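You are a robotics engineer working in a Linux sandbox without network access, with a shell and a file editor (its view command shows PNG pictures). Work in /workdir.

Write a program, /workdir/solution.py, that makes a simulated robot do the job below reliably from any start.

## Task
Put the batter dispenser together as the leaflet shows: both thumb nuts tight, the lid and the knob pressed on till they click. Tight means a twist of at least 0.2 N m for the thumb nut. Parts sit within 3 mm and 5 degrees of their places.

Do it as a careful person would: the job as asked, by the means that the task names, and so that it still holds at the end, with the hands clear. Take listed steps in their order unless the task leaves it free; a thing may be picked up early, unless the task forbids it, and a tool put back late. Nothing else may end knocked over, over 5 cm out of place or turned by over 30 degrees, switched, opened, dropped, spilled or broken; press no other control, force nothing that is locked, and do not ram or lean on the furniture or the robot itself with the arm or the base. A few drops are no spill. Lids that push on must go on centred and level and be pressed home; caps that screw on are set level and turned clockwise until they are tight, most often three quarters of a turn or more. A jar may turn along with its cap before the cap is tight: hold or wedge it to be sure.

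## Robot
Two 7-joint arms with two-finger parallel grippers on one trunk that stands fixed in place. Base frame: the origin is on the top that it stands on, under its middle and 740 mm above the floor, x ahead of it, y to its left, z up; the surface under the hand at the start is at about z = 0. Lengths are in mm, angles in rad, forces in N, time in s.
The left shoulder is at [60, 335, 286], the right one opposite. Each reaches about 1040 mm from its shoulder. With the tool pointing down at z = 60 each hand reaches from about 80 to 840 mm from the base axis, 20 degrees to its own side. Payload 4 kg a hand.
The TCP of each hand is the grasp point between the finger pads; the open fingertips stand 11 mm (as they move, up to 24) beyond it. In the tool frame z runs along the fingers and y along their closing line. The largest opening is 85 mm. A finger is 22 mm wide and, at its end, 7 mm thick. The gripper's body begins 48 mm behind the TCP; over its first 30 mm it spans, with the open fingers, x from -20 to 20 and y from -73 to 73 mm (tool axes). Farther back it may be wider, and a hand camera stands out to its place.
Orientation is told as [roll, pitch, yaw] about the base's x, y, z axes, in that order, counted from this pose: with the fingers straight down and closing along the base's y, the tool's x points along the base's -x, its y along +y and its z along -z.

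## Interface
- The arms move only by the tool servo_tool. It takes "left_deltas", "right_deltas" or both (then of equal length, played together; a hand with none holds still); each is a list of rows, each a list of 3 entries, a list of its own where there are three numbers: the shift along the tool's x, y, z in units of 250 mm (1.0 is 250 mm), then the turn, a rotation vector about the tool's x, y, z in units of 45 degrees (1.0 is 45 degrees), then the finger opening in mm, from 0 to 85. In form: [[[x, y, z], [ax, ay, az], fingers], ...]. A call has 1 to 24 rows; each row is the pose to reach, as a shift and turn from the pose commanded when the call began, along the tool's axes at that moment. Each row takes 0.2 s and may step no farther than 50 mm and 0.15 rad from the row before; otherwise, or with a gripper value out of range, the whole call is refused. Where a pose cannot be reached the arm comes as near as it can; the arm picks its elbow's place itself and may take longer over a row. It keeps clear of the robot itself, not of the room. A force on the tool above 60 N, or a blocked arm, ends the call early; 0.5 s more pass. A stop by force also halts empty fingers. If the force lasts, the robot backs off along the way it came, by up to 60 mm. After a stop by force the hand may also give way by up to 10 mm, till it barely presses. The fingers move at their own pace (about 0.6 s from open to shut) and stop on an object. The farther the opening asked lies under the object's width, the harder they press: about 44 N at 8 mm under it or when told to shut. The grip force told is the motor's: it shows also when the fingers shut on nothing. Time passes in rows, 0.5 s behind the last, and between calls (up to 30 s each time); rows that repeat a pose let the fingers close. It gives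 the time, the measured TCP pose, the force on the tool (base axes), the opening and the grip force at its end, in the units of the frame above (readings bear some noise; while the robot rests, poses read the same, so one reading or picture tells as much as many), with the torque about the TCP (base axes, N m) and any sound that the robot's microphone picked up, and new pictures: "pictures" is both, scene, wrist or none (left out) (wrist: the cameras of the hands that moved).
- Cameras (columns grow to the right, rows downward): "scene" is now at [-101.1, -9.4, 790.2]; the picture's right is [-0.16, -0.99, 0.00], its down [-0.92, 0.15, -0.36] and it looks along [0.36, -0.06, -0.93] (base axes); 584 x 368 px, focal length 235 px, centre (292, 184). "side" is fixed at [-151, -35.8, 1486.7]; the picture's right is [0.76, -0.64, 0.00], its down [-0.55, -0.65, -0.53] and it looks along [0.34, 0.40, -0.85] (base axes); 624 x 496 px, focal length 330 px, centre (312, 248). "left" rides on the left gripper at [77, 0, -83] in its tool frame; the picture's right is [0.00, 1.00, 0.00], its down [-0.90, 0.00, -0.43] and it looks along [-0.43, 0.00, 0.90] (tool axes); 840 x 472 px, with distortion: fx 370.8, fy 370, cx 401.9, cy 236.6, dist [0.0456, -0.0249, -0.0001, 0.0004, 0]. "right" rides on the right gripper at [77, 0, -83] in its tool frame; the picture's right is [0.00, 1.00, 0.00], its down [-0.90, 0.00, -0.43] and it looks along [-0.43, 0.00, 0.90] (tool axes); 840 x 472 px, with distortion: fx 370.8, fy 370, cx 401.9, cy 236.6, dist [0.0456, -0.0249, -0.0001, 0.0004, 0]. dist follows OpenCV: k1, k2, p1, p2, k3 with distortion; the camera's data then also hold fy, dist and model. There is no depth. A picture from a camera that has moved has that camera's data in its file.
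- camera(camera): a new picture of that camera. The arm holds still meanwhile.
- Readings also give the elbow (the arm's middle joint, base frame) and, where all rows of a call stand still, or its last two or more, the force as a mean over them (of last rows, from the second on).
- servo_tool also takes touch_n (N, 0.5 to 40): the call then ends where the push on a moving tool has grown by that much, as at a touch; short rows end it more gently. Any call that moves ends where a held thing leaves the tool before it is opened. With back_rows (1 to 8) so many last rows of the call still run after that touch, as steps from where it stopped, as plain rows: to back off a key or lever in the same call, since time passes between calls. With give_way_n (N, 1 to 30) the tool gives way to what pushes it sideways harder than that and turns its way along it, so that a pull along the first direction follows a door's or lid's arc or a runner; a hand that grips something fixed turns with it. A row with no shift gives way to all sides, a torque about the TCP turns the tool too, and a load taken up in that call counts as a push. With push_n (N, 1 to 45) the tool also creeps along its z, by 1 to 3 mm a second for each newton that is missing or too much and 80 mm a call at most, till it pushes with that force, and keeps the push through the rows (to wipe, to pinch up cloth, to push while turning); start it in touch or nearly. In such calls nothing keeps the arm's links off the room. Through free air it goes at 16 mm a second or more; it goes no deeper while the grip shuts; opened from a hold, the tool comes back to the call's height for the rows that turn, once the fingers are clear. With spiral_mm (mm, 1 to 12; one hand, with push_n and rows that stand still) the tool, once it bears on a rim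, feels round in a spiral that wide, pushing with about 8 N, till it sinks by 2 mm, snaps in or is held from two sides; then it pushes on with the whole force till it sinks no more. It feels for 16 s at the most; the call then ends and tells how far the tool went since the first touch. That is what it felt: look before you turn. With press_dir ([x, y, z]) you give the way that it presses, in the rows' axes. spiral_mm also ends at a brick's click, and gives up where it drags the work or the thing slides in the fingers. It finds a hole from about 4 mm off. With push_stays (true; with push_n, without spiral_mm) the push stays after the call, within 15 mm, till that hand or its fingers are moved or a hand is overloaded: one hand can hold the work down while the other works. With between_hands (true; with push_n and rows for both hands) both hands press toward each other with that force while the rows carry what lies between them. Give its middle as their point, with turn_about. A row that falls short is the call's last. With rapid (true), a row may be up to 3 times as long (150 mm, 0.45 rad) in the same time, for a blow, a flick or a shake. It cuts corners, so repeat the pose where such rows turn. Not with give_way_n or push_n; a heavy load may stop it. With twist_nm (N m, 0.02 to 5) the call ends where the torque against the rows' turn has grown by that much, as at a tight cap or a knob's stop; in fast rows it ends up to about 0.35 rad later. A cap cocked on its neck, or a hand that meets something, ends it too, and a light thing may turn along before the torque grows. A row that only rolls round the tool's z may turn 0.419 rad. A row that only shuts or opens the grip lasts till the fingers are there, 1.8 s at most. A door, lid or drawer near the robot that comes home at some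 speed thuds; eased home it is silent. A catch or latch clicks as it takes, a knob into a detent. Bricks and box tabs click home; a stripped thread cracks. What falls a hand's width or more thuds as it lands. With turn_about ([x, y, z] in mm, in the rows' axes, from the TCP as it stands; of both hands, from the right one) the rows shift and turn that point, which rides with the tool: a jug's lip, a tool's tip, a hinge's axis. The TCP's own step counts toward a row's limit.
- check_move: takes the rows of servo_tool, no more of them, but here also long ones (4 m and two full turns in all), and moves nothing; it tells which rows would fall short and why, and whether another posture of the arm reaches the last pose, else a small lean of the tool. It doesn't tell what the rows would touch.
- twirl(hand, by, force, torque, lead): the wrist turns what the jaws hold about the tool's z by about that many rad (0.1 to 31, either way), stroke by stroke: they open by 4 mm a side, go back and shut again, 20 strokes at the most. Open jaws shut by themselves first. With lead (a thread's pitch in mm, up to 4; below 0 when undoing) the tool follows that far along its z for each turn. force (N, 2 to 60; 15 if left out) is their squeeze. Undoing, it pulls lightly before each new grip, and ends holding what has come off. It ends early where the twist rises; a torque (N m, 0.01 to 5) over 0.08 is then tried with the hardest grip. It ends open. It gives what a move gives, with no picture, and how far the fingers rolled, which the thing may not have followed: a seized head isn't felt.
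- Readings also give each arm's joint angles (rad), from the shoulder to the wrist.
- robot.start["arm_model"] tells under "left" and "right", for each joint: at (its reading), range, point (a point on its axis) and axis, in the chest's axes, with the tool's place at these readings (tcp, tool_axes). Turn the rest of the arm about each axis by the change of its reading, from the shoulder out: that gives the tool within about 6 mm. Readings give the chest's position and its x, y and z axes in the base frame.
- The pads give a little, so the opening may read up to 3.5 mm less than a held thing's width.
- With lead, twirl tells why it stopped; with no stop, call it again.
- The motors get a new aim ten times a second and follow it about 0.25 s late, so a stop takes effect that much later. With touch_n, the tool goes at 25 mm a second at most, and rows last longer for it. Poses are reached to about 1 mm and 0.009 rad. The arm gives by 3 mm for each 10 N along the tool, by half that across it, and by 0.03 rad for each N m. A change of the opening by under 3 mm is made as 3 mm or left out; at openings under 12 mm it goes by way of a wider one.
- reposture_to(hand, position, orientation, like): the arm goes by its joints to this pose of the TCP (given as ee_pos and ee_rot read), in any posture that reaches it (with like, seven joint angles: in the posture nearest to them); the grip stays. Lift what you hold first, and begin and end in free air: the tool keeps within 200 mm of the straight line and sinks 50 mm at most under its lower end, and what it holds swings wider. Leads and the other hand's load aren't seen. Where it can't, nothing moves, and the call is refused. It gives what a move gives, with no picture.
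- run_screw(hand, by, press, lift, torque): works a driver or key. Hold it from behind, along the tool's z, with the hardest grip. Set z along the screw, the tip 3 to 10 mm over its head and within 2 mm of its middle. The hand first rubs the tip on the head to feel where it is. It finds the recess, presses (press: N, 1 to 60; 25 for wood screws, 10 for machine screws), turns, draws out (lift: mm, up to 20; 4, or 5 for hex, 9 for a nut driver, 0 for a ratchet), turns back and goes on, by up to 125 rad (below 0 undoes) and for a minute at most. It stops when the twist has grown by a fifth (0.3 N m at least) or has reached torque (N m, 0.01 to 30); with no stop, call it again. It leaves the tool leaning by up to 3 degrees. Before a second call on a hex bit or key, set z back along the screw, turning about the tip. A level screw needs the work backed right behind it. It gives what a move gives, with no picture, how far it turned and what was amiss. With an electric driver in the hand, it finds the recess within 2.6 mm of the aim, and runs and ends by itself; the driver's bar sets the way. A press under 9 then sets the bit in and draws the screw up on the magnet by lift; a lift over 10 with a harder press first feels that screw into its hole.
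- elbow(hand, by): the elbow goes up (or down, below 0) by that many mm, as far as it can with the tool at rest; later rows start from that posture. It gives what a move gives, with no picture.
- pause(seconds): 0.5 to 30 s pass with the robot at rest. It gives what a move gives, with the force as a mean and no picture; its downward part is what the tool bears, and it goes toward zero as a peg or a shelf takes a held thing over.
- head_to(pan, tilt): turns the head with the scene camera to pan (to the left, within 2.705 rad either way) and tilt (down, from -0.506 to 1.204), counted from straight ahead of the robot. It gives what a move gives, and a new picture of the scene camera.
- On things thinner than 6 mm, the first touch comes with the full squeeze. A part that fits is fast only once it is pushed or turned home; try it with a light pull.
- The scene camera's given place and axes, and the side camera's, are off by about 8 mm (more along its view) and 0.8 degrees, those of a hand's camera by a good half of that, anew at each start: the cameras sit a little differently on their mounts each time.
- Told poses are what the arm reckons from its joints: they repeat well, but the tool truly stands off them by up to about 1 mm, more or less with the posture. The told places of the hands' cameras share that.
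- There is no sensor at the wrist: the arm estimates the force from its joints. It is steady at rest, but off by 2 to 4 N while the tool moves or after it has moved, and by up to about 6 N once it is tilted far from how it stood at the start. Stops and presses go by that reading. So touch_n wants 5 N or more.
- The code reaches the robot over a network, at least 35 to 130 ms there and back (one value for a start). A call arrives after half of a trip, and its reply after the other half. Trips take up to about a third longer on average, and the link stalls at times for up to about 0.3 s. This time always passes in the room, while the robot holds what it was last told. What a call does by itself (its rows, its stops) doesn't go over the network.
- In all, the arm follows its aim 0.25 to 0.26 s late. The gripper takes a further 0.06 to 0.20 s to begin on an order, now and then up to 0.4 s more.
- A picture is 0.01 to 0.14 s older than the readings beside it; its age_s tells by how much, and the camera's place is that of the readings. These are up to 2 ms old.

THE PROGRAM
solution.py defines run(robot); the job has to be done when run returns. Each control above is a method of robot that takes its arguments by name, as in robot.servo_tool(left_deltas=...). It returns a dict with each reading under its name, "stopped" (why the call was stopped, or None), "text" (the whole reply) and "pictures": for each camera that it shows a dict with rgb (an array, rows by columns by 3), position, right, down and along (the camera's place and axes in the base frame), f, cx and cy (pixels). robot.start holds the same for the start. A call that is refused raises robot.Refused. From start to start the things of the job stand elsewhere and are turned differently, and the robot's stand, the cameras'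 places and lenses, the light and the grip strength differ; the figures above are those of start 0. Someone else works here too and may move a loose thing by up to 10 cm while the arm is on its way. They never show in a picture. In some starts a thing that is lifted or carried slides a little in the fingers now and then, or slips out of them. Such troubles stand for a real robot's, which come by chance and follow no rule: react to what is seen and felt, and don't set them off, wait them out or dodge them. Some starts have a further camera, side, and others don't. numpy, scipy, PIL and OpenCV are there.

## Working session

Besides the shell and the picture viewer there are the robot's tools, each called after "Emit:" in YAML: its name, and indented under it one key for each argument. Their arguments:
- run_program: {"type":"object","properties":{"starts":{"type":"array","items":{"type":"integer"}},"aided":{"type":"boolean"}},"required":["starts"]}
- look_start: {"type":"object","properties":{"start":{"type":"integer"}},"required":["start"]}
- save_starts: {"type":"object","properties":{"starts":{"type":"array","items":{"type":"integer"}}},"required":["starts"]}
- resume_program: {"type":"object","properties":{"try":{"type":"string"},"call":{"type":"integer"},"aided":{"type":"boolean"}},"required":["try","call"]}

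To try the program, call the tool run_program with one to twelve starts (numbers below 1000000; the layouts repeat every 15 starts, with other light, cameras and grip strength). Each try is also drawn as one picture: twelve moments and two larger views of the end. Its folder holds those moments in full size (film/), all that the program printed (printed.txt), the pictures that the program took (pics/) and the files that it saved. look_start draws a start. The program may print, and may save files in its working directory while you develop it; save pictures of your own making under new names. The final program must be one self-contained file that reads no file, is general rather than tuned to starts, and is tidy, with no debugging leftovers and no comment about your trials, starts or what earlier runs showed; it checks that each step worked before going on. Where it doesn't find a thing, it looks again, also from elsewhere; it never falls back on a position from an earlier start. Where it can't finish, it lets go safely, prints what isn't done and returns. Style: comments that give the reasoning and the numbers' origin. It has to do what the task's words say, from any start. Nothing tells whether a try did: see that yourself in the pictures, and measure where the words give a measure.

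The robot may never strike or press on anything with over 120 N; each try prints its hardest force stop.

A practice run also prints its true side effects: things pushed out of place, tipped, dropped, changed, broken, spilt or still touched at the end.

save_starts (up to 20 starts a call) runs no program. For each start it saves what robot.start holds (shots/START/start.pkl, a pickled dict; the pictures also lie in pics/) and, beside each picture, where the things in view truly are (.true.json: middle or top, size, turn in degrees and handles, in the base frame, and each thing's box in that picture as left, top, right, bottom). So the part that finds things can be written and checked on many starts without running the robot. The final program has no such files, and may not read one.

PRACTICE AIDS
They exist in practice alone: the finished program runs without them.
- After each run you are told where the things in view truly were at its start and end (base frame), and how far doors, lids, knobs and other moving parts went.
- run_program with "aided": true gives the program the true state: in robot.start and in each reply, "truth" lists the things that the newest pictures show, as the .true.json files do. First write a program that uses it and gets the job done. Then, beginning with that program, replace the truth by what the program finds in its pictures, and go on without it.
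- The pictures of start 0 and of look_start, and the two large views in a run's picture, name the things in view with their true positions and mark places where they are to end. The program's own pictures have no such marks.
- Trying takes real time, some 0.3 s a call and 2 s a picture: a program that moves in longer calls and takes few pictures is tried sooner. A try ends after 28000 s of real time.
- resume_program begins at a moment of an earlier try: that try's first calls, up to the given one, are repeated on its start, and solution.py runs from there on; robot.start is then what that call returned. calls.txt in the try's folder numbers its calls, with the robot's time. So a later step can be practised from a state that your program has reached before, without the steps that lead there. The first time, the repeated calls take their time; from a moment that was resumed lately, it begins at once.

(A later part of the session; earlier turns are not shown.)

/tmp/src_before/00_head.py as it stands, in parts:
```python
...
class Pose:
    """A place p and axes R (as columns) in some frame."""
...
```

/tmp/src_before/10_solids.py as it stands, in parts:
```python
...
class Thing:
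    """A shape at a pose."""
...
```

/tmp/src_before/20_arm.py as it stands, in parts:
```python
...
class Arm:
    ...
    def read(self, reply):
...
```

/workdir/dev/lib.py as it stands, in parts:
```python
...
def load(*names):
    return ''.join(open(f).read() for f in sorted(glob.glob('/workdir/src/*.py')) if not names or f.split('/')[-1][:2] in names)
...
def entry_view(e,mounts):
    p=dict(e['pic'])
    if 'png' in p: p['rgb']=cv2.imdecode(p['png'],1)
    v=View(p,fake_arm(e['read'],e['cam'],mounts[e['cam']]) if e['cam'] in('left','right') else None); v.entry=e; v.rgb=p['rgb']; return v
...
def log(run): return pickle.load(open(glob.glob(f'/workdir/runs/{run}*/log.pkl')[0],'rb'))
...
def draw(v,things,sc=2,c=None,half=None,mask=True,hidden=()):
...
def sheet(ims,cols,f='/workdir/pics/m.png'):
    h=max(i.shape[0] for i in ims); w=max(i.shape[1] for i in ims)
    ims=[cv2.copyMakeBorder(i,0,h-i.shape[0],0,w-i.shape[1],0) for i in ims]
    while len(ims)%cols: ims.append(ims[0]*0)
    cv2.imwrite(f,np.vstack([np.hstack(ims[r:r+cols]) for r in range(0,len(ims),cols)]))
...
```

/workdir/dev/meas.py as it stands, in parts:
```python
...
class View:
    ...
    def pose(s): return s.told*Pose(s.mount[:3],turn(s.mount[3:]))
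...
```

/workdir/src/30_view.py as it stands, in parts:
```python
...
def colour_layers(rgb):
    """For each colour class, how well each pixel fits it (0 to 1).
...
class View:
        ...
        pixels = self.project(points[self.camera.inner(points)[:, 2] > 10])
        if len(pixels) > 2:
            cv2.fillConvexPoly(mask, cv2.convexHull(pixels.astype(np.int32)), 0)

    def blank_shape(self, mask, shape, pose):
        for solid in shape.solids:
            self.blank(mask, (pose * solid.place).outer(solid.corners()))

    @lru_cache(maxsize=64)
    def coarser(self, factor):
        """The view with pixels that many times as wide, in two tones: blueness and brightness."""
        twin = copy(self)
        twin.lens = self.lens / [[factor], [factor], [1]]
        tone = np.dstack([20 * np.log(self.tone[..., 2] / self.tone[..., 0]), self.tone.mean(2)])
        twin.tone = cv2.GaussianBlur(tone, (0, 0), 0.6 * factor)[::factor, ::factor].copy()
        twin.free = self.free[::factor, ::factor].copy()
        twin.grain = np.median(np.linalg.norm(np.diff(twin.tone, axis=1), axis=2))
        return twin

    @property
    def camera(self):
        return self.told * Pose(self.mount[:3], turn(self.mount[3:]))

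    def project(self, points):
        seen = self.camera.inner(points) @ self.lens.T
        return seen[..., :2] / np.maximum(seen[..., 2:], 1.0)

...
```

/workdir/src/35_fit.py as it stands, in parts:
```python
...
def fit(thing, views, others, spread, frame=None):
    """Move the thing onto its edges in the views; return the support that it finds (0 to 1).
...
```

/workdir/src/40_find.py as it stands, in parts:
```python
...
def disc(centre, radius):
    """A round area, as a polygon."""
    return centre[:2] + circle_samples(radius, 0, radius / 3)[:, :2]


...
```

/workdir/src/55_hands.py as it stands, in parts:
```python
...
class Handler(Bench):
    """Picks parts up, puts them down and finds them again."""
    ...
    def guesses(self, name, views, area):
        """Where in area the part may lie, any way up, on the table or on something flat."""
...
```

```bash
cd /workdir; cat dev/build.sh dev/rd.sh dev/s.sh; cat dev/rec.py dev/main.py dev/drop.py dev/x4.py; cat /tmp/t10.py; cat dev/lib.py
```

```text
cd /workdir; cat src/*.py "$@" > solution.py; python -c "import ast;ast.parse(open('solution.py').read())"
# rd.sh RUN N "DROP list" : resume build with the drop harness
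cd /workdir; python dev/resume.py $1 $2; cat dev/drop.py >> solution.py; echo "DROP=$3" >> solution.py; shift; shift; shift; for l in "$@"; do echo "$l" >> solution.py; done
sh /workdir/dev/d.sh $1 "${2:-step}" 2000 | grep -v "sight_base\|take [a-z]* x1\|x3 sup\|fingers rolled\|find [a-z]* [a-z]*$" | grep -v "${4:-zzzz}" | head -${3:-100}


# ---- development recorder
import pickle, time, traceback, sys, base64
DIAG=open('diag.txt','w')
def diag(*a): print(*a,file=DIAG,flush=True)
TRUE_NAMES={'dispenser stand':'stand','drip tray':'tray','drip grid':'grid','bridge plate':'bridge','nozzle':'nozzle','seal ring':'ring','hopper':'hopper','strainer':'strainer','valve rod':'rod','spring':'spring','thumb nut':'nut','hopper lid':'lid','lift knob':'knob','leaflet':'leaflet','drying block':'block','wooden rest':'rest'}
class Recorder:
    def __init__(s, robot):
        s._r=robot; s.start=robot.start; s.Refused=robot.Refused; s.log=[]; s.n=0; s.last=dict(robot.start); s.truth=[]; s.tag=''
    def __getattr__(s,name):
        f=getattr(s._r,name)
        def call(**kw):
            s.n+=1
            d=f(**kw)
            if d.get('pictures'): s.truth=d.get('truth') or []
            s.last.update({k:v for k,v in d.items() if k not in('pictures','truth')})
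            side='left' if 'left_deltas' in kw or kw.get('hand')=='left' else 'right'
            for l in d['text'].split('\n'):
                if not l.startswith(('t:','left_','right_','chest','head pan','left joints','right joints','truth')) and l.strip():
                    diag('   [%d] NOTE'%s.n,l.split('; the commanded')[0][:200],'| z',d[side+'_ee_pos'][2],'F',d[side+'_contact_force'],'M',d[side+'_moment'],'gap',d[side+'_finger_gap'])
            for cam,p in (d.get('pictures') or {}).items():
                q=dict(p); q['png']=cv2.imencode('.png',q.pop('rgb'))[1]
                job=s.__dict__.get('job')
                s.log.append(dict(n=s.n,cam=cam,pic=q,truth=d.get('truth'),tag=s.tag,state=job and state_of(job),read={k:v for k,v in s.last.items() if k not in('pictures','text','arm_model','truth')}))
            return d
        return call
    def save(s): pickle.dump(s.log,open('log.pkl','wb'))
def state_of(job):
    T=[t for t in job.things if t is not UNKNOWN]
    return dict(things=[(t.name,t.pose.p.tolist(),t.pose.R.tolist(),t.loose) for t in T],built=[T.index(t) for t in job.built if t in T],table=None if job.table is None else job.table.tolist(),
        mounts={a.side:a.mount.tolist() for a in job.arms},tuned=[a.side for a in job.tuned],busy=job.busy and job.busy.side,load={a.side:T.index(a.load) for a in job.arms if a.load in T})
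def restore(job,st):
    job.things=[]
    for n,p,R,l in st['things']:
        job.things.append(Thing(n,Pose(p,R))); job.things[-1].loose=l
    job.built=[job.things[i] for i in st['built']]; job.table=np.array(st['table'])
    for a in job.arms:
        a.mount[:]=st['mounts'][a.side]
        if a.side in st['tuned']: job.tuned.append(a)
        if a.side==st['busy']: job.busy=a
RESUME=None; SKIP=()
def versus(thing):
    T=[t for t in REC.truth if TRUE_NAMES.get(t['name'])==thing.name]
    if not T: return ''
    t=min(T,key=lambda t:np.linalg.norm(thing.middle-t['centre']))
    return 'err %s%s'%(np.round(thing.middle-t['centre'],1),' truetilt %s'%t['tilt'] if t['tilt'] else '')
_fit=fit
def fit(thing,views,others,spread,frame=None):
    before=thing.pose; m=thing.middle; s=_fit(thing,views,others,spread,frame); f=sys._getframe(1); caller=f.f_code.co_name
    if caller=='fit_either': fit.last=fit.last[-1:]+[s]
    elif caller!='judge': report(caller,thing,views,'%.2f'%s,before,m,frame)
    return s
fit.last=[]
def report(caller,thing,views,s,before,m,frame):
    axes=frame.R if frame else np.eye(3)
    diag('   [%d] %s %s x%d sup %s moved %s %s at %s %s %s'%(REC.n,caller,thing.name,len(views),s,np.round((thing.middle-m)@axes,1),np.round(np.degrees(rotvec_of(thing.pose.R@before.R.T))@axes,1),np.round(thing.pose.p,1),'tilt %.1f'%np.degrees(thing.pose.tilt) if thing.pose.tilt>.01 else '',versus(thing)))
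_either=fit_either
def fit_either(thing,views,others,a,b,frame=None):
    before=thing.pose; m=thing.middle; s=_either(thing,views,others,a,b,frame)
    report(sys._getframe(1).f_code.co_name,thing,views,'%.2f/%.2f'%tuple(fit.last),before,m,frame); return s
_find=find
def find(t,*a,**k):
    o=_find(t,*a,**k); diag('   [%d] find'%REC.n,t.name,*['%.2f %s t%d |'%(s,np.round(x.middle),np.degrees(x.pose.tilt)) for s,x in o[:2]],a[5].name if len(a)>5 else ''); return o
def traced(cls,name,after=None):
    f=getattr(cls,name)
    def g(self,*a,**k):
        REC.tag=name
        try: o=f(self,*a,**k)
        except Trouble as e: diag('   [%d] %s raised %s: %s'%(REC.n,name,type(e).__name__,e)); raise
        if after: after(self,o,*a)
        return o
    setattr(cls,name,g)
traced(Job,'take',lambda s,o,part,plan:diag('   [%d] took'%REC.n,part.name,plan.arm.side,'lean',round(np.degrees(np.pi-plan.hold.tilt)),'gap',plan.arm.gap))
traced(Job,'tune_camera',lambda s,o,arm:diag('   mount',arm.side,np.round(arm.mount[:3],2),np.round(arm.mount[3:]*1000,1)))
traced(Job,'take_stock',lambda s,o:[diag('   mount',a.side,np.round(a.mount[:3],2),np.round(a.mount[3:]*1000,1)) for a in s.arms])
traced(Job,'set_in',lambda s,o,step,arm:diag('   [%d] set in, over seat by'%REC.n,np.round(s.seat_of(step).inner(arm.load.pose.p),1)))
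for n in('tighten','press','check_seated','hunt','recover'): traced(Job,n)
_do=Job.do
def do(self,step):
    diag('== step',STEPS.index(step),step.part,'call',REC.n,'t',round(REC.last['t']),'real',round(time.time()-T0))
    if not any(a.load for a in self.arms): pickle.dump((STEPS.index(step),state_of(self)),open('ck_%d.pkl'%REC.n,'wb'))
    return _do(self,step)
Job.do=do
def run(robot):
    global REC,T0
    REC=Recorder(robot); T0=time.time(); np.set_printoptions(suppress=True,precision=2,linewidth=200)
    job=REC.job=Job(REC); first=0
    try:
        if RESUME:
            first,st,REC.n=RESUME; restore(job,st)
        else:
            job.open_up(); job.take_stock()
        for step in STEPS[first:]:
            if step.part not in SKIP: job.persevere(step)
        job.travel(job.busy,job.parking(job.busy))
        print('ALL DONE')
    except Exception as e:
        diag(traceback.format_exc()); print('FAILED after',len(job.built),repr(e))
    print('real',round(time.time()-T0),'cpu',round(time.process_time())); REC.save()

DROP=[]
_carry=Job.carry_over
def carry_over(self,arm):
    if arm.load.name in DROP:
        DROP.remove(arm.load.name); way=unit((self.named('stand')[0].pose.p-arm.tool.p)*(1,1,0))
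        rng=np.random.default_rng(int(abs(arm.tool.p[0])*10))
        for k in range(20):
            end=arm.tool.shifted(about_z(rng.uniform(-1,1)*k/5)@way*60)
            if all(room(arm,arm.posture(arm.tool.shifted((end.p-arm.tool.p)*s)),self.obstacles(arm))>10 for s in(.3,.6,1)): break
        else: end=arm.tool
        diag('   [%d] FORCED DROP'%REC.n,arm.load.name,'bottom %.0f'%arm.load.bottom,np.round(end.p-arm.tool.p))
        arm.asked=GRIPS[arm.load.name].width+8; arm.line_to(end,step=15)
    return _carry(self,arm)
Job.carry_over=carry_over
_hunt=Job.hunt
def hunt(self,name):
    _hunt(self,name); t=self.things[-1]; diag('   [%d] hunted'%REC.n,t.name,np.round(t.middle),'tilt %.0f'%np.degrees(t.pose.tilt),versus(t))
Job.hunt=hunt
def run(robot):
    global REC,T0
    REC=Recorder(robot); T0=time.time(); np.set_printoptions(suppress=True,precision=2,linewidth=200)
    job=REC.job=Job(REC); job.open_up(); job.take_stock(); job.tuned=list(job.arms); rng=np.random.default_rng(int(job.named('stand')[0].pose.p[0])); out=[]
    for part in [t for n in('knob','spring','rod','nut','nozzle','hopper','ring','strainer') for t in job.named(n)]:
        try:
            name=part.name; plan=job.plan(part,part.pose,60,0.6); arm=plan.arm; job.take(part,plan); job.rise_clear(arm)
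            stops=job.low_way(arm); way=unit(((arm.links(stops[1])[2].p if stops else job.named('stand')[0].pose.p)-arm.tool.p)*(1,1,0))
            if stops: arm.follow(stops[:1])
            step=rng.choice([4,15,30]); end=arm.tool
            for k in range(20):
                e=arm.tool.shifted(about_z(rng.uniform(-1,1)*k/5)@way*step*4)
                if all(room(arm,arm.posture(arm.tool.shifted((e.p-arm.tool.p)*s)),job.obstacles(arm))>10 for s in(.3,.6,1)): end=e; break
            start=part.middle; low=part.bottom; arm.load=None; g=GRIPS[name]
            rows=[[((arm.tool.R.T@(end.p-arm.tool.p))*k/4/250).tolist(),[0,0,0],g.ask if k<2 else g.width+8] for k in(1,2,3,4,4)]
            arm.read(REC.servo_tool(**{arm.side+'_deltas':rows})); arm.asked=g.width+8; arm.jaws(max(30,round(g.width+12))); job.forget(part); job.rise_clear(arm)
            n0=REC.n; seen=[]; REC.tag='sv'; V=job.survey(disc(start,150))
            seen=[t for e in REC.log if e['n']>n0 for t in e['truth'] if TRUE_NAMES.get(t['name'])==name]
            known=[t.middle for t in job.named(name)]; seen=[t for t in seen if all(np.linalg.norm(k-t['centre'])>8 for k in known)]
            if not seen: print(name,'from',round(low),'step',step,'GONE'); continue
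            t=seen[-1]; c=np.array(t['centre']); n1=REC.n
            rest=min(rests_of(name),key=lambda r:abs(np.degrees(r.tilt)-t['tilt'])); ghost=Thing(name,rest); ghost.pose=rest.shifted(c-ghost.middle)
            job.close_views(ghost); out.append((name,n0,n1,REC.n,t,start))
            print(name,'from',round(low),'step',step,'moved',round(np.hypot(*(c-start)[:2])),'z',c[2],'tilt',t['tilt'])
            F=job.guesses(name,[View_of(e) for e in []] or V,disc(c,15)); job.things.append(F[0][1] if F else ghost)
        except Exception as e:
            diag(traceback.format_exc()); print(part.name,'FAILED',repr(e))
            if job.busy.load: job.busy.load=None; job.busy.jaws(60); job.rise_clear(job.busy)
    pickle.dump(out,open('drops.pkl','wb')); REC.save()
exec(open('/workdir/dev/lib.py').read())
def case(run,ns,name):
    L=log(run); E=[e for e in L if e['n'] in ns]; st=E[-1]['state']; M={k:np.array(m) for k,m in st['mounts'].items()}
    V=[entry_view(e,M) for e in E]; O=[Thing(n,Pose(p,R)) for n,p,R,l in st['things']]
    t=[t for e in E for t in e['truth'] if NAMES.get(t['name'])==name and t['centre'][2]<70]
    h=Handler.__new__(Handler); h.things=O; h.table=np.array(st['table']); h.arms=[]
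    return h,V,t[-1] if t else None
if __name__=='__main__' and len(sys.argv)>1:
  ims=[]
  for run,ns,c in(('041',(353,354),None),('041',(355,356),(446,231,28)),('040',(367,368),None),('041',(322,323),None)):
    h,V,t=case(run,ns,'nut'); c=np.array(c or t['centre'],float); F=h.guesses('nut',V,disc(c,25))
    print(t,[(round(s,2),round(np.degrees(x.pose.tilt))) for s,x in F[:5]])
    for v in V: ims.append(draw(v,[F[0][1]],4,c,200,hidden=h.things))
  sheet(ims,4)
import pickle,glob,sys,time,types
def load(*names):
    return ''.join(open(f).read() for f in sorted(glob.glob('/workdir/src/*.py')) if not names or f.split('/')[-1][:2] in names)
exec(load())
np.set_printoptions(suppress=True,precision=2,linewidth=200)
NAMES={'dispenser stand':'stand','drip tray':'tray','drip grid':'grid','bridge plate':'bridge','nozzle':'nozzle','seal ring':'ring','hopper':'hopper','strainer':'strainer','valve rod':'rod','spring':'spring','thumb nut':'nut','hopper lid':'lid','lift knob':'knob','leaflet':'leaflet','drying block':'block','wooden rest':'rest'}
class FakeRobot:
    Refused=Exception
    def __init__(s,start): s.start=start
def fake_arm(read,side,mount):
    read=dict(read); read.setdefault('text',''); read.setdefault('stopped',None)
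    a=Arm(FakeRobot(read),side); a.mount=mount; return a
def entry_view(e,mounts):
    p=dict(e['pic'])
    if 'png' in p: p['rgb']=cv2.imdecode(p['png'],1)
    v=View(p,fake_arm(e['read'],e['cam'],mounts[e['cam']]) if e['cam'] in('left','right') else None); v.entry=e; v.rgb=p['rgb']; return v
def newmounts(): return {'left':np.zeros(6),'right':np.zeros(6)}
def log(run): return pickle.load(open(glob.glob(f'/workdir/runs/{run}*/log.pkl')[0],'rb'))
def true_things(truth):
    out=[]
    for t in truth or []:
        if t['name'] in NAMES and t['tilt']<3:
            out.append(Thing(NAMES[t['name']],at(t['centre'][0],t['centre'][1],t['foot_top_z'][0],np.radians(t['yaw']))))
    return out
def shot_views(n):
    import json
    s=pickle.load(open(f'/workdir/shots/{n}/start.pkl','rb')); out=[]
    for cam in('left','right','scene'):
        d=json.load(open(f'/workdir/shots/{n}/pics/000_{cam}.true.json')); d=d if isinstance(d,list) else d['things']
        out.append(entry_view(dict(pic=s['pictures'][cam],cam=cam,read=s,truth=d),newmounts()))
    return out
def draw(v,things,sc=2,c=None,half=None,mask=True,hidden=()):
    im=np.clip((v.tone**2-8)[...,::-1]*1.25,0,255).astype(np.uint8)
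    if mask:
        cs,_=cv2.findContours((v.free>0.5).astype(np.uint8),cv2.RETR_LIST,cv2.CHAIN_APPROX_NONE); cv2.drawContours(im,cs,-1,(255,0,255),1)
    im=cv2.resize(im,None,fx=sc,fy=sc,interpolation=cv2.INTER_CUBIC)
    for t in things:
        P,T=t.shape.edges(t.pose.inner(v.camera.p),max(1.5,np.linalg.norm(t.middle-v.camera.p)/80)); P=t.pose.outer(P); P=P[v.shows(P,list(things)+list(hidden))]
        for u in v.project(P): cv2.circle(im,tuple(np.round((u+.5)*sc-.5).astype(int)),1,(0,255,255),-1)
    if c is not None:
        u=v.project(np.array(c,float))*sc; im=cv2.getRectSubPix(im,(2*half,2*half),(float(u[0]),float(u[1])))
    return im
def sheet(ims,cols,f='/workdir/pics/m.png'):
    h=max(i.shape[0] for i in ims); w=max(i.shape[1] for i in ims)
    ims=[cv2.copyMakeBorder(i,0,h-i.shape[0],0,w-i.shape[1],0) for i in ims]
    while len(ims)%cols: ims.append(ims[0]*0)
    cv2.imwrite(f,np.vstack([np.hstack(ims[r:r+cols]) for r in range(0,len(ims),cols)]))
def refine(views,poses,make,x0,others=lambda v:[],reaches=(3,3,2,2,2,2),prior=0.3):
    x=np.array(x0,float)
    for w in reaches:
        A=np.eye(len(x))*prior; b=prior*(np.array(x0)-x)
        for v,po in zip(views,poses):
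            t=Thing('x',po,make(x)); e=Edges(v,t,others(v))
            if e.share<0.2: continue
            eye=po.inner(v.camera.p); sp=max(4*e.pixel,t.shape.radius/40); P=t.shape.edges(eye,sp)[0]
            idx=np.array([np.abs(P-q).sum(1).argmin() for q in e.points]); miss,wt=e.peaks(w); J=[]
            for k in range(len(x)):
                for eps in(1e-4,-1e-4):
                    y=x.copy(); y[k]+=eps; Q=make(y).edges(eye,sp)[0]
                    if len(Q)==len(P): break
                J.append((((Q-P)[idx]@po.R.T)*e.by_thing[:,:3]).sum(1)/eps if len(Q)==len(P) else 0*miss)
            J=np.array(J).T; A+=J.T*wt@J; b+=J.T@(wt*miss)
        x+=np.linalg.solve(A,b)
    return x
```

```bash
cd /workdir; ls runs/042_start11; tail -20 runs/042_start11/printed.txt; tail -5 runs/042_start11/calls.txt; tail -20 runs/042_start11/diag.txt | cut -c1-220; nproc; free -g
```

```text
calls.txt
diag.txt
film
film.png
pics
printed.txt
solution.py
86 196.2 s servo_tool
87 197.2 s servo_tool
88 200.5 s servo_tool
89 202.6 s servo_tool
90 205.8 s servo_tool
   [42] find block 0.61 [249. -34.  15.] t0 | 0.60 [249. -34.  15.] t0 | 
   [42] find hopper 0.71 [164.  74.  50.] t0 | 0.38 [163.  84.  50.] t0 | 
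   [42] find lid 0.72 [223. 286.  16.] t0 | 0.57 [212. 287.  16.] t0 | 
   [42] find bridge 0.76 [538. 427.  18.] t0 | 0.41 [557. 459.  18.] t0 | 
   [42] find strainer 0.67 [  41. -132.   14.] t0 | 0.50 [  31. -133.   14.] t0 | 
   [42] find tray 0.55 [557. 297.   9.] t0 | 0.38 [569. 316.   9.] t0 | 
   [42] find grid 0.77 [712. 403.  14.] t0 | 0.56 [727. 400.  14.] t0 | 
   [42] find nozzle 0.61 [489.  82.  30.] t0 | 0.55 [489.  81.  30.] t0 | 
   [42] find ring 0.94 [767. 319.   4.] t0 | 0.39 [767. 319.   4.] t0 | 
   [42] find knob 0.83 [677. 177.  14.] t0 | 0.43 [439. 342.  14.] t0 | 
   [42] find nut 0.75 [438. 340.   9.] t0 | 0.69 [634. 264.   9.] t0 | 
   [42] find nut 0.69 [634. 264.   9.] t0 | 0.36 [531. 554.   9.] t0 | 
   [42] find spring 0.41 [614. 638.  16.] t0 | 0.30 [357. 357.  16.] t0 | 
   [71] find spring 0.60 [ 110. -217.   16.] t0 | 0.38 [423. 344.  16.] t0 | 
   mount left [-2.5   5.29 -5.01] [-10.4  -6.9 -11. ]
   mount right [-0.45 -2.07  1.55] [ 2.5 -0.7  5.8]
   [77] confirm knob x2 sup 0.78/0.78 moved [-0.6 -0.1  1. ] [0. 0. 0.] at [669.3 179.2   1. ]  err [0.3 0.2 1. ]
   [78] take knob x1 sup 0.76 moved [ 0.1 -0.2  0. ] [0. 0. 0.] at [669.4 179.    1. ]  err [ 0.4 -0.   1. ]
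   [78] confirm knob x3 sup 0.76/0.76 moved [ 0.  -0.1 -0. ] [0. 0. 0.] at [669.3 179.1   1. ]  err [0.3 0.1 1. ]
   [83] took knob left lean 0 gap 27.6
2
               total        used        free      shared  buff/cache   available
Mem:               3           0           3           0           0           3
Swap:              0           0           0
```

```bash
cd /workdir; dmesg 2>/dev/null | tail -5; cat /sys/fs/cgroup/memory.events /sys/fs/cgroup/memory.max /sys/fs/cgroup/memory.peak 2>/dev/null; ulimit -a | grep -i "mem\|cpu"; cat runs/042_start11/printed.txt | head; df -h /workdir | tail -1; du -sh runs; head -30 runs/042_start11/diag.txt | cut -c1-200; for r in 2 7 8 13; do echo == $r; cat runs/042_start$r/printed.txt; grep "find spring\|find nut" runs/042_start$r/diag.txt | head -5; done
```

```text
max locked memory           (kbytes, -l) 8192
max memory size             (kbytes, -m) unlimited
cpu time                   (seconds, -t) unlimited
virtual memory              (kbytes, -v) unlimited
/dev/vda        252G  4.6G   77G   6% /
3.0G	runs
   [42] find stand 0.60 [393. 169.  47.] t0 | 0.34 [517. 675.  47.] t0 | 
   [42] find leaflet 0.48 [400. 562. 132.] t0 | 0.47 [327. 452. 132.] t0 | 
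   [42] find block 0.61 [249. -34.  15.] t0 | 0.60 [249. -34.  15.] t0 | 
   [42] find hopper 0.71 [164.  74.  50.] t0 | 0.38 [163.  84.  50.] t0 | 
   [42] find lid 0.72 [223. 286.  16.] t0 | 0.57 [212. 287.  16.] t0 | 
   [42] find bridge 0.76 [538. 427.  18.] t0 | 0.41 [557. 459.  18.] t0 | 
   [42] find strainer 0.67 [  41. -132.   14.] t0 | 0.50 [  31. -133.   14.] t0 | 
   [42] find tray 0.55 [557. 297.   9.] t0 | 0.38 [569. 316.   9.] t0 | 
   [42] find grid 0.77 [712. 403.  14.] t0 | 0.56 [727. 400.  14.] t0 | 
   [42] find nozzle 0.61 [489.  82.  30.] t0 | 0.55 [489.  81.  30.] t0 | 
   [42] find ring 0.94 [767. 319.   4.] t0 | 0.39 [767. 319.   4.] t0 | 
   [42] find knob 0.83 [677. 177.  14.] t0 | 0.43 [439. 342.  14.] t0 | 
   [42] find nut 0.75 [438. 340.   9.] t0 | 0.69 [634. 264.   9.] t0 | 
   [42] find nut 0.69 [634. 264.   9.] t0 | 0.36 [531. 554.   9.] t0 | 
   [42] find spring 0.41 [614. 638.  16.] t0 | 0.30 [357. 357.  16.] t0 | 
   [71] find spring 0.60 [ 110. -217.   16.] t0 | 0.38 [423. 344.  16.] t0 | 
   mount left [-2.5   5.29 -5.01] [-10.4  -6.9 -11. ]
   mount right [-0.45 -2.07  1.55] [ 2.5 -0.7  5.8]
   [77] confirm knob x2 sup 0.78/0.78 moved [-0.6 -0.1  1. ] [0. 0. 0.] at [669.3 179.2   1. ]  err [0.3 0.2 1. ]
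   [78] take knob x1 sup 0.76 moved [ 0.1 -0.2  0. ] [0. 0. 0.] at [669.4 179.    1. ]  err [ 0.4 -0.   1. ]
   [78] confirm knob x3 sup 0.76/0.76 moved [ 0.  -0.1 -0. ] [0. 0. 0.] at [669.3 179.1   1. ]  err [0.3 0.1 1. ]
   [83] took knob left lean 0 gap 27.6
== 2
knob FAILED Trouble('the knob has just been moved')
spring from 32 step 15 moved 10 z 7.0 tilt 90
rod from 75 step 15 moved 107 z 8.0 tilt 87
nut from 36 step 30 moved 59 z 9.0 tilt 0
nut from 33 step 15 moved 101 z 12.0 tilt 50
nozzle FAILED Trouble('the nozzle lies otherwise than planned for')
hopper from 62 step 30 moved 41 z 41.0 tilt 64
ring from 31 step 30 moved 36 z 4.0 tilt 0
strainer from 62 step 30 moved 57 z 14.0 tilt 0
   [44] find nut 0.73 [737. 287.   9.] t0 | 0.66 [407. -59.   9.] t0 | 
   [44] find nut 0.66 [407. -59.   9.] t0 | 0.43 [407. -55.   9.] t0 | 
   [44] find spring 0.78 [ 392. -191.   16.] t0 | 0.33 [-36. -42.  16.] t0 | 
   [77] find spring 0.62 [ 391. -176.    7.] t89 | 0.62 [ 391. -176.    7.] t89 | 
   [143] find nut 0.70 [702. 240.   9.] t0 | 0.58 [702. 241.  12.] t53 | 
== 7
knob from 32 step 15 moved 25 z 14.0 tilt 0
spring from 33 step 30 moved 42 z 16.0 tilt 0
rod from 75 step 30 moved 159 z 8.0 tilt 87
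nut from 65 step 4 moved 13 z 12.0 tilt 90
nut from 36 step 15 moved 24 z 9.0 tilt 0
nozzle from 62 step 15 moved 21 z 30.0 tilt 0
hopper from 62 step 15 moved 44 z 41.0 tilt 64
ring from 63 step 30 moved 41 z 4.0 tilt 0
strainer from 33 step 15 moved 30 z 14.0 tilt 0
   [45] find nut 0.71 [719. 240.   9.] t0 | 0.59 [332. 253.   9.] t0 | 
   [45] find nut 0.59 [332. 253.   9.] t0 | 0.51 [476. 522.   9.] t0 | 
   [45] find spring 0.67 [171. -97.  16.] t0 | 0.41 [566. 592.  16.] t0 | 
   [132] find spring 0.66 [204. -66.  16.] t0 | 0.35 [204. -66.   7.] t89 | 
   [186] find nut 0.69 [726. 247.  12.] t89 | 0.54 [724. 245.   9.] t0 | 
== 8
knob from 32 step 15 moved 25 z 14.0 tilt 0
spring from 62 step 4 moved 7 z 16.0 tilt 0
rod from 75 step 4 moved 88 z 27.0 tilt 96
nut from 33 step 30 moved 61 z 12.0 tilt 90
nut FAILED Trouble('the nut has just been moved')
nozzle from 32 step 15 moved 49 z 22.0 tilt 55
hopper from 32 step 30 moved 108 z 40.0 tilt 65
ring from 32 step 4 moved 8 z 4.0 tilt 0
strainer from 32 step 15 moved 29 z 14.0 tilt 0
   [41] find nut 0.67 [305.  55.   9.] t0 | 0.66 [562. 377.   9.] t0 | 
   [41] find nut 0.66 [562. 377.   9.] t0 | 0.31 [554. 380.   9.] t0 | 
   [41] find spring 0.61 [226.  94.  16.] t0 | 0.30 [531. 695.  16.] t0 | 
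   [97] find spring 0.60 [229.  99.  16.] t0 | 0.33 [238.  93.   7.] t89 | 
   [150] find nut 0.71 [257.  10.  12.] t89 | 0.54 [257.  10.  12.] t89 | 
== 13
knob from 32 step 4 moved 61 z 14.0 tilt 180
spring from 32 step 4 moved 4 z 16.0 tilt 0
rod from 77 step 30 moved 119 z 8.0 tilt 87
nut from 35 step 30 moved 58 z 9.0 tilt 0
nut from 35 step 30 moved 52 z 9.0 tilt 0
nozzle from 32 step 15 moved 26 z 30.0 tilt 0
hopper from 32 step 15 moved 104 z 43.0 tilt 89
ring from 31 step 30 moved 51 z 4.0 tilt 0
strainer from 32 step 4 moved 8 z 14.0 tilt 0
   [38] find nut 0.63 [611. 188.   9.] t0 | 0.52 [620.  70.   9.] t0 | 
   [38] find nut 0.52 [620.  70.   9.] t0 | 0.30 [615.  72.   9.] t0 | 
   [38] find spring 0.34 [552. 485.  16.] t0 | 0.33 [528. 527.  16.] t0 | 
   [64] find spring 0.69 [296.  80.  16.] t0 | 0.34 [  21. -302.   16.] t0 | 
   [119] find spring 0.73 [299.  82.  16.] t0 | 0.42 [295.  73.   7.] t89 | 
```

```bash
cd /workdir; grep -n "nozzle" runs/042_start2/diag.txt | cut -c1-200 | head; grep -n "knob" runs/042_start2/diag.txt | cut -c1-200 | head -5; grep -n "find spring" runs/042_start13/diag.txt | cut -c1-200; grep -n "layers\|\.free\b\|unhidden" src/*.py
```

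```text
10:   [44] find nozzle 0.49 [ 246. -288.   30.] t0 | 0.45 [ 247. -282.   30.] t0 | 
52:   [185] confirm nozzle x2 sup 0.63/0.65 moved [ 5.7 11.2  0.3] [0. 0. 0.] at [ 249.5 -277.     0.3]  err [0.5 0.  0.3]
53:   [185] take raised Trouble: the nozzle lies otherwise than planned for
63:<run_path>.Trouble: the nozzle lies otherwise than planned for
12:   [44] find knob 0.77 [838. 322.  14.] t0 | 0.53 [734. 287.  14.] t0 | 
18:   [56] confirm knob x2 sup 0.84/0.85 moved [-0.1 -0.7  0.4] [0. 0. 0.] at [828.1 328.6   0.4]  err [ 0.1 -0.4  0.4]
19:   [57] take knob x1 sup 0.01 moved [ 0.1  0.1 -0.1] [0. 0. 0.] at [828.3 328.7   0.3]  err [-56.7  18.7   0.3]
20:   [57] take raised Trouble: the knob has just been moved
30:<run_path>.Trouble: the knob has just been moved
15:   [38] find spring 0.34 [552. 485.  16.] t0 | 0.33 [528. 527.  16.] t0 | 
16:   [64] find spring 0.69 [296.  80.  16.] t0 | 0.34 [  21. -302.   16.] t0 | 
28:   [119] find spring 0.73 [299.  82.  16.] t0 | 0.42 [295.  73.   7.] t89 | 
src/30_view.py:14:def colour_layers(rgb):
src/30_view.py:70:        self.layers = colour_layers(rgb)
src/30_view.py:83:        self.free = cv2.erode(free, None, iterations=margin).astype(np.float32)
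src/30_view.py:84:        self.free[:4] = self.free[-4:] = self.free[:, :4] = self.free[:, -4:] = 0
src/30_view.py:85:        self.unhidden = self.free.copy()
src/30_view.py:86:        self.blank_shape(self.unhidden, TRUNK, Pose())
src/30_view.py:89:            self.blank_shape(self.unhidden, rider.shape, rider.pose)
src/30_view.py:111:        twin.free = self.free[::factor, ::factor].copy()
src/30_view.py:132:        """Which points the picture takes in, unhidden by these things."""
src/30_view.py:133:        shown = self.sample(self.free, self.project(points)) > 0.5
src/35_fit.py:42:        free = self.view.sample(self.view.free, line[:, 1:-1])
src/40_find.py:67:                           for image in (mask, view.layers[colour]))
src/40_find.py:75:    top = (chart.colour([view], [view.unhidden], "table", 0) > 0.5).astype(np.uint8)
src/40_find.py:87:    mask, wider = np.ones_like(view.unhidden), table + 60 * unit(table - table.mean(0))
src/40_find.py:89:    mask = view.unhidden * (1 - mask)
src/40_find.py:90:    top = cv2.erode((view.layers["table"] * mask > 0.5).astype(np.uint8), None, iterations=2)
```

```bash
cd /workdir; python - <<'E'
import re
p='src/30_view.py'; s=open(p).read()
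s=s.replace('''        self.layers = colour_layers(rgb)
''','''        self.layers = {name: np.uint8(255 * layer) for name, layer in colour_layers(rgb).items()}
        self.twins = {}
''')
s=s.replace('''    @lru_cache(maxsize=64)
    def coarser(self, factor):
        """The view with pixels that many times as wide, in two tones: blueness and brightness."""
        twin = copy(self)
        twin.lens = self.lens / [[factor], [factor], [1]]
        tone = np.dstack([20 * np.log(self.tone[..., 2] / self.tone[..., 0]), self.tone.mean(2)])
        twin.tone = cv2.GaussianBlur(tone, (0, 0), 0.6 * factor)[::factor, ::factor].copy()
        twin.free = self.free[::factor, ::factor].copy()
        twin.grain = np.median(np.linalg.norm(np.diff(twin.tone, axis=1), axis=2))
        return twin
''','''    def layer(self, colour):
        return self.layers[colour] / np.float32(255)

    def coarser(self, factor):
        """The view with pixels that many times as wide, in two tones: blueness and brightness."""
        if factor not in self.twins:
            twin = self.twins[factor] = copy(self)
            twin.twins, twin.lens = {}, self.lens / [[factor], [factor], [1]]
            tone = np.dstack([20 * np.log(self.tone[..., 2] / self.tone[..., 0]), self.tone.mean(2)])
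            twin.tone = cv2.GaussianBlur(tone, (0, 0), 0.6 * factor)[::factor, ::factor].copy()
            twin.free = self.free[::factor, ::factor].copy()
            twin.grain = np.median(np.linalg.norm(np.diff(twin.tone, axis=1), axis=2))
        return self.twins[factor]
''')
open(p,'w').write(s)
p='src/40_find.py'; s=open(p).read()
s=s.replace('view.layers[colour]','view.layer(colour)').replace('view.layers["table"]','view.layer("table")')
open(p,'w').write(s)
p='dev/main.py'; s=open(p).read()
s=s.replace("print('real',round(time.time()-T0),'cpu',round(time.process_time()))","import resource; print('real',round(time.time()-T0),'cpu',round(time.process_time()),'MB',resource.getrusage(0).ru_maxrss//1024)")
open(p,'w').write(s)
E
cat > /workdir/dev/cases.py <<'E'
exec(open('/workdir/dev/lib.py').read())
from functools import lru_cache
@lru_cache(maxsize=1)
def LOG(run): return log(run)
def case(run,ns,name):
    E=[e for e in LOG(run) if e['n'] in ns]; st=E[-1]['state']; M={k:np.array(m) for k,m in st['mounts'].items()}
    V=[entry_view(e,M) for e in E]; O=[Thing(n,Pose(p,R)) for n,p,R,l in st['things']]
    h=Handler.__new__(Handler); h.things=O; h.table=np.array(st['table']); h.arms=[]
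    return h,V
def drops():
    for r in (2,7,8,13):
        for name,n0,n1,n2,t,start in pickle.load(open(f'/workdir/runs/042_start{r}/drops.pkl','rb')):
            yield f'042_start{r}',name,n0,n1,n2,t,start
E
cat > /tmp/t11.py <<'E'
exec(open('/workdir/dev/cases.py').read())
ims=[]
for run,name,n0,n1,n2,t,start in drops():
    c=np.array(t['centre'],float)
    h,V=case(run,range(n0+1,n1+1),name); t0=time.time(); F=h.guesses(name,V,disc(start,150)); dt=time.time()-t0
    tried=[]; rank=None
    for s,g in F:
        if all(np.linalg.norm(g.middle-x)>20 for x in tried):
            tried.append(g.middle)
            if np.linalg.norm(g.middle-c)<25: rank=len(tried),round(s,2); break
    h,V=case(run,range(n1+1,n2+1),name); t0=time.time(); G=h.guesses(name,V,disc(g.middle if rank else c,25))
    print(run,name,t['tilt'],'survey',rank,'%.0fs'%dt,'| close',len(V),['%.2f t%d e%.0f'%(s,np.degrees(x.pose.tilt),np.linalg.norm(x.middle-c)) for s,x in G[:4]],'%.0fs'%(time.time()-t0),flush=True)
    if t['tilt']>10 and G:
        for v in V: ims.append(cv2.resize(draw(v,[G[0][1]],2,c,int(max(60,2*1.3*G[0][1].shape.radius*370/np.linalg.norm(v.camera.p-c))),hidden=h.things),(240,240)))
sheet(ims,8)
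E
python /tmp/t11.py
```

```text
042_start2 spring 90 survey (1, np.float64(0.65)) 1s | close 2 ['0.58 t89 e4', '0.58 t89 e4', '0.56 t89 e2', '0.56 t89 e2'] 0s
042_start2 rod 87 survey (2, np.float64(0.42)) 1s | close 2 ['0.44 t86 e2', '0.44 t86 e4', '0.14 t0 e70'] 0s
042_start2 nut 0 survey (1, np.float64(0.7)) 1s | close 2 ['0.62 t0 e1', '0.35 t53 e4', '0.34 t89 e5', '0.30 t89 e5'] 1s
042_start2 nut 50 survey (1, np.float64(0.56)) 2s | close 2 ['0.56 t53 e0', '0.36 t53 e8', '0.33 t53 e3', '0.31 t89 e3'] 1s
042_start2 hopper 64 survey (1, np.float64(0.75)) 5s | close 2 ['0.62 t64 e1', '0.14 t88 e6', '0.13 t180 e10', '0.13 t180 e10'] 2s
042_start2 ring 0 survey (1, np.float64(0.9)) 0s | close 2 ['0.87 t0 e0', '0.35 t0 e0', '0.31 t0 e0', '0.08 t0 e9'] 0s
042_start2 strainer 0 survey (1, np.float64(0.83)) 0s | close 2 ['0.77 t0 e1', '0.18 t0 e16', '0.17 t0 e18', '0.16 t0 e17'] 0s
042_start7 knob 0 survey (1, np.float64(0.73)) 1s | close 2 ['0.85 t0 e1', '0.50 t0 e1', '0.38 t180 e1', '0.38 t180 e1'] 1s
042_start7 spring 0 survey (1, np.float64(0.65)) 0s | close 2 ['0.80 t0 e1', '0.51 t89 e17', '0.51 t89 e17', '0.47 t0 e8'] 0s
042_start7 rod 87 survey (11, np.float64(0.16)) 1s | close 2 ['0.39 t86 e1', '0.31 t86 e2', '0.10 t0 e68', '0.05 t0 e67'] 0s
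042_start7 nut 90 survey (1, np.float64(0.57)) 1s | close 2 ['0.66 t89 e1', '0.44 t53 e2', '0.39 t89 e4', '0.39 t53 e3'] 1s
042_start7 nut 0 survey (1, np.float64(0.68)) 2s | close 2 ['0.64 t0 e1', '0.36 t53 e3', '0.35 t53 e3', '0.34 t53 e4'] 1s
042_start7 nozzle 0 survey (1, np.float64(0.66)) 1s | close 2 ['0.63 t0 e1', '0.40 t0 e5', '0.33 t180 e2', '0.33 t180 e2'] 3s
042_start7 hopper 64 survey (1, np.float64(0.67)) 3s | close 2 ['0.63 t64 e1', '0.19 t88 e4', '0.16 t180 e20', '0.16 t180 e20'] 2s
042_start7 ring 0 survey (1, np.float64(0.9)) 0s | close 2 ['0.88 t0 e0', '0.38 t0 e0', '0.33 t0 e0', '0.32 t0 e0'] 0s
042_start7 strainer 0 survey (1, np.float64(0.82)) 0s | close 2 ['0.77 t0 e1', '0.20 t0 e16', '0.18 t0 e18', '0.17 t0 e15'] 0s
042_start8 knob 0 survey (1, np.float64(0.78)) 1s | close 2 ['0.73 t0 e1', '0.51 t0 e1', '0.37 t0 e11', '0.33 t180 e4'] 1s
042_start8 spring 0 survey (1, np.float64(0.6)) 1s | close 2 ['0.79 t0 e1', '0.43 t89 e12', '0.43 t89 e12', '0.36 t0 e9'] 0s
042_start8 rod 96 survey (17, np.float64(0.0)) 1s | close 2 ['0.14 t0 e45', '0.03 t0 e49', '0.00 t86 e21', '0.00 t86 e29'] 0s
042_start8 nut 90 survey (1, np.float64(0.68)) 2s | close 2 ['0.55 t89 e2', '0.42 t53 e4', '0.42 t53 e4', '0.38 t0 e6'] 1s
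042_start8 nozzle 55 survey (1, np.float64(0.56)) 2s | close 2 ['0.51 t55 e1', '0.23 t115 e4', '0.22 t89 e4', '0.20 t0 e10'] 3s
042_start8 hopper 65 survey (1, np.float64(0.26)) 5s | close 2 ['0.18 t64 e2', '0.15 t88 e26', '0.14 t88 e26', '0.12 t64 e20'] 3s
042_start8 ring 0 survey (1, np.float64(0.93)) 0s | close 2 ['0.89 t0 e1', '0.39 t0 e1', '0.35 t0 e1', '0.34 t0 e1'] 0s
042_start8 strainer 0 survey (1, np.float64(0.81)) 0s | close 2 ['0.80 t0 e1', '0.22 t0 e14', '0.20 t0 e18', '0.19 t0 e20'] 0s
042_start13 knob 180 survey (1, np.float64(0.76)) 1s | close 2 ['0.72 t180 e0', '0.72 t180 e0', '0.41 t0 e3', '0.30 t180 e4'] 1s
042_start13 spring 0 survey (1, np.float64(0.7)) 1s | close 2 ['0.88 t0 e1', '0.48 t0 e9', '0.44 t89 e11', '0.44 t89 e11'] 0s
042_start13 rod 87 survey (1, np.float64(0.57)) 1s | close 2 ['0.49 t86 e3', '0.46 t86 e4', '0.08 t0 e67'] 0s
042_start13 nut 0 survey (1, np.float64(0.56)) 1s | close 2 ['0.55 t0 e1', '0.33 t89 e5', '0.30 t53 e3', '0.30 t180 e3'] 1s
042_start13 nut 0 survey (1, np.float64(0.71)) 1s | close 2 ['0.60 t0 e1', '0.33 t89 e6', '0.32 t89 e5', '0.31 t53 e4'] 1s
042_start13 nozzle 0 survey (1, np.float64(0.66)) 2s | close 2 ['0.60 t0 e1', '0.43 t0 e6', '0.40 t0 e5', '0.31 t180 e1'] 3s
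042_start13 hopper 89 survey (5, np.float64(0.23)) 4s | close 2 ['0.16 t88 e14', '0.15 t88 e10', '0.15 t64 e10', '0.12 t180 e14'] 3s
042_start13 ring 0 survey (1, np.float64(0.86)) 0s | close 2 ['0.92 t0 e0', '0.39 t0 e0', '0.36 t0 e0', '0.21 t0 e4'] 0s
042_start13 strainer 0 survey (1, np.float64(0.76)) 0s | close 2 ['0.63 t0 e1', '0.20 t0 e15', '0.20 t0 e8', '0.19 t0 e15'] 0s
```

View /workdir/pics/m.png

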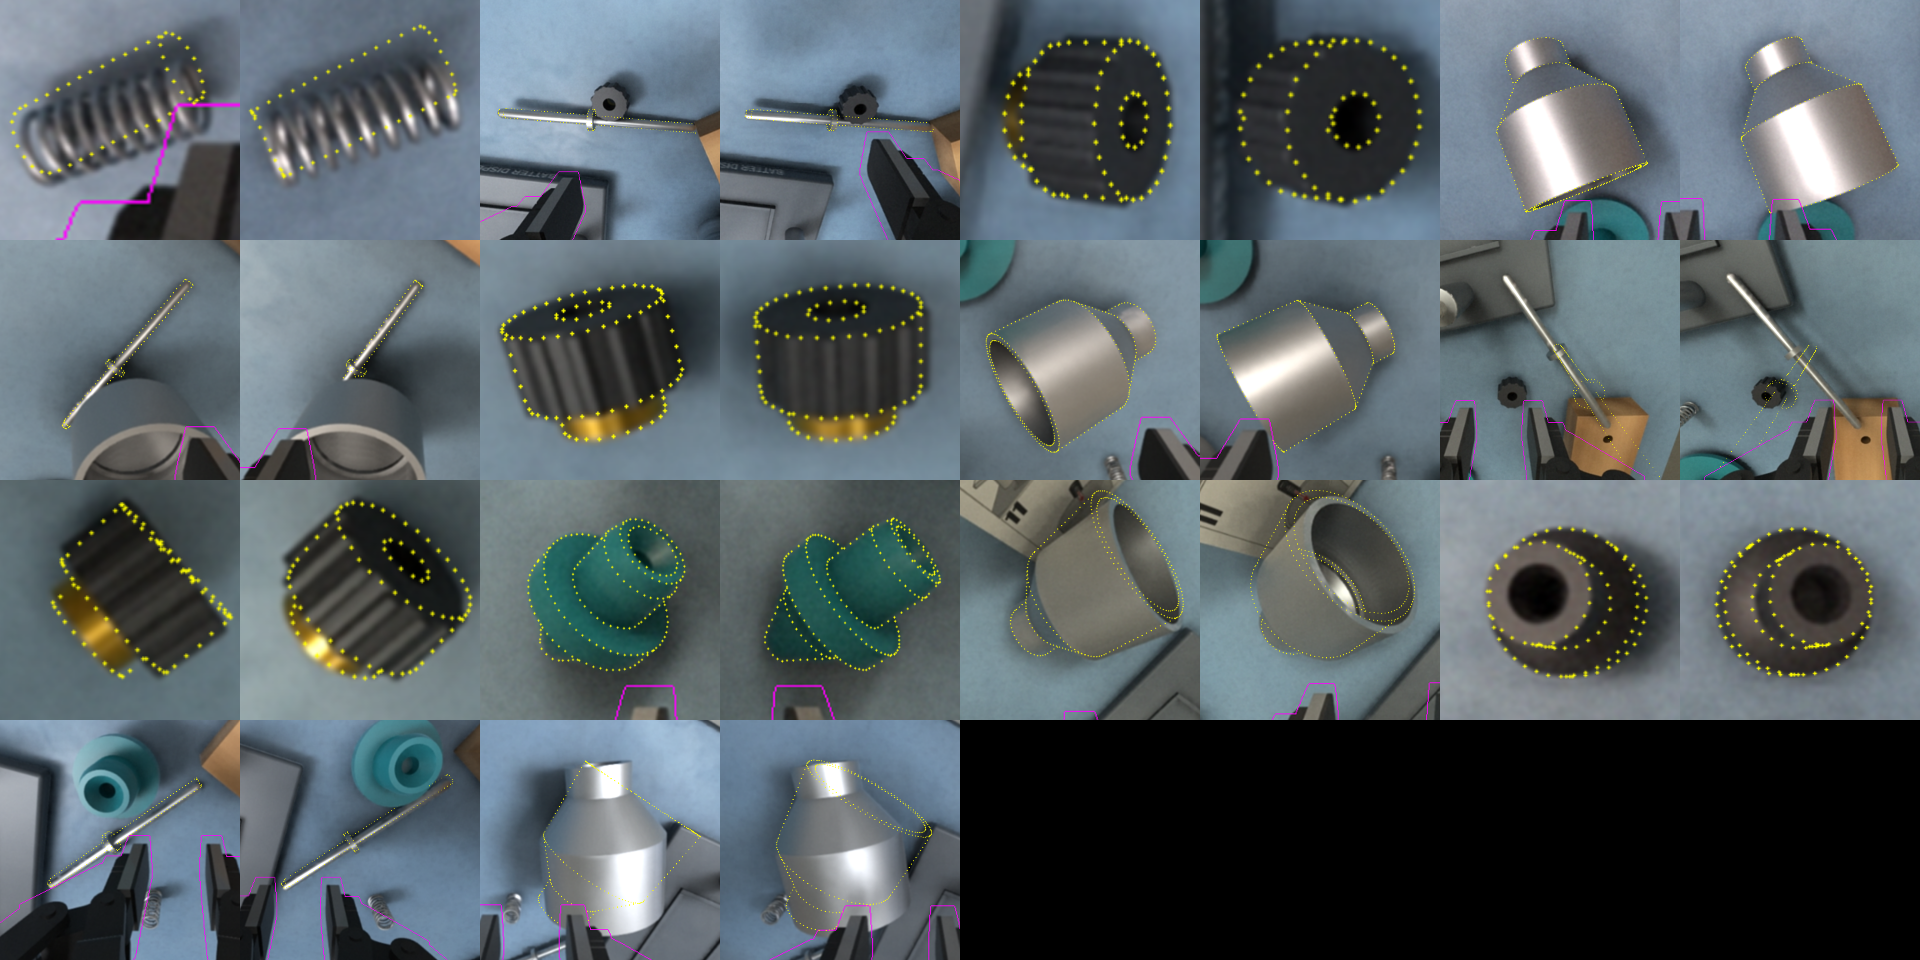

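```bash
cd /workdir; cat > /tmp/t12.py <<'E'
exec(open('/workdir/dev/cases.py').read())
ims=[]
for run,name,n0,n1,n2,t,start in drops():
    if name!='rod': continue
    c=np.array(t['centre'],float); print(t)
    h,V=case(run,range(n1+1,n2+1),name); G=h.guesses(name,V,disc(c,25)); g=G[0][1]
    for s,g in G[:2]:
        s1=fit(g,V,h.things,(5,5,0,0,0,.1)); e1=g.middle-c; s2=fit(g,V,h.things,(3,3,3,.05,.05,.03)); print(round(s,2),round(s1,2),e1,round(s2,2),g.middle-c,np.degrees(g.pose.tilt))
    g=G[0][1]
    ims.append(draw(V[0],[g],3,c,320,hidden=h.things)); 
    v=V[0]; im=cv2.resize(cv2.cvtColor(v.layers['grey'],cv2.COLOR_GRAY2BGR),None,fx=3,fy=3); u=v.project(c)*3; ims.append(cv2.getRectSubPix(im,(640,640),(float(u[0]),float(u[1]))))
sheet(ims[::2]+ims[1::2],4); im=cv2.imread('/workdir/pics/m.png'); cv2.imwrite('/workdir/pics/m.png',cv2.resize(im,None,fx=.75,fy=.75,interpolation=cv2.INTER_AREA))
E
python /tmp/t12.py
```

```text
{'name': 'valve rod', 'centre': [403.0, -33.0, 8.0], 'size': [16.0, 16.0, 144.0], 'yaw': -53.0, 'tilt': 87, 'foot_top_z': [-7.0, 23.0]}
0.45 0.34 [ 8.45  3.76 -0.36] 0.35 [ 8.43  3.52 -0.19] 87.10984760967847
0.35 0.42 [ 0.98 -3.03 -0.36] 0.42 [ 0.9  -3.19 -0.19] 86.8739419427873
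{'name': 'valve rod', 'centre': [274.0, 38.0, 8.0], 'size': [16.0, 16.0, 144.0], 'yaw': -154.0, 'tilt': 87, 'foot_top_z': [-6.0, 21.0]}
0.34 0.39 [-4.26 -2.14 -0.36] 0.44 [-4.37 -1.42  2.96] 86.71957202539556
0.29 0.32 [-3.73 -5.66 -0.36] 0.36 [-4.73 -4.72 -1.51] 88.24619304002276
{'name': 'valve rod', 'centre': [356.0, 51.0, 27.0], 'size': [16.0, 16.0, 144.0], 'yaw': -173.0, 'tilt': 96, 'foot_top_z': [9.0, 45.0]}
0.15 0.16 [ 4.51  1.72 45.  ] 0.18 [ 4.79  1.56 46.29] 0.44284720229993735
0.06 0.16 [-1.2   8.83 45.  ] 0.2 [-1.06  6.99 47.36] 1.4766868252212972
{'name': 'valve rod', 'centre': [360.0, 68.0, 8.0], 'size': [16.0, 16.0, 144.0], 'yaw': 3.0, 'tilt': 87, 'foot_top_z': [-6.0, 22.0]}
0.48 0.49 [ 2.66 -0.89 -0.36] 0.49 [ 2.45 -0.7  -0.86] 86.39993725994623
0.44 0.38 [ 2.27  5.76 -0.36] 0.42 [ 1.91  6.2  -1.37] 88.03667624788844
```

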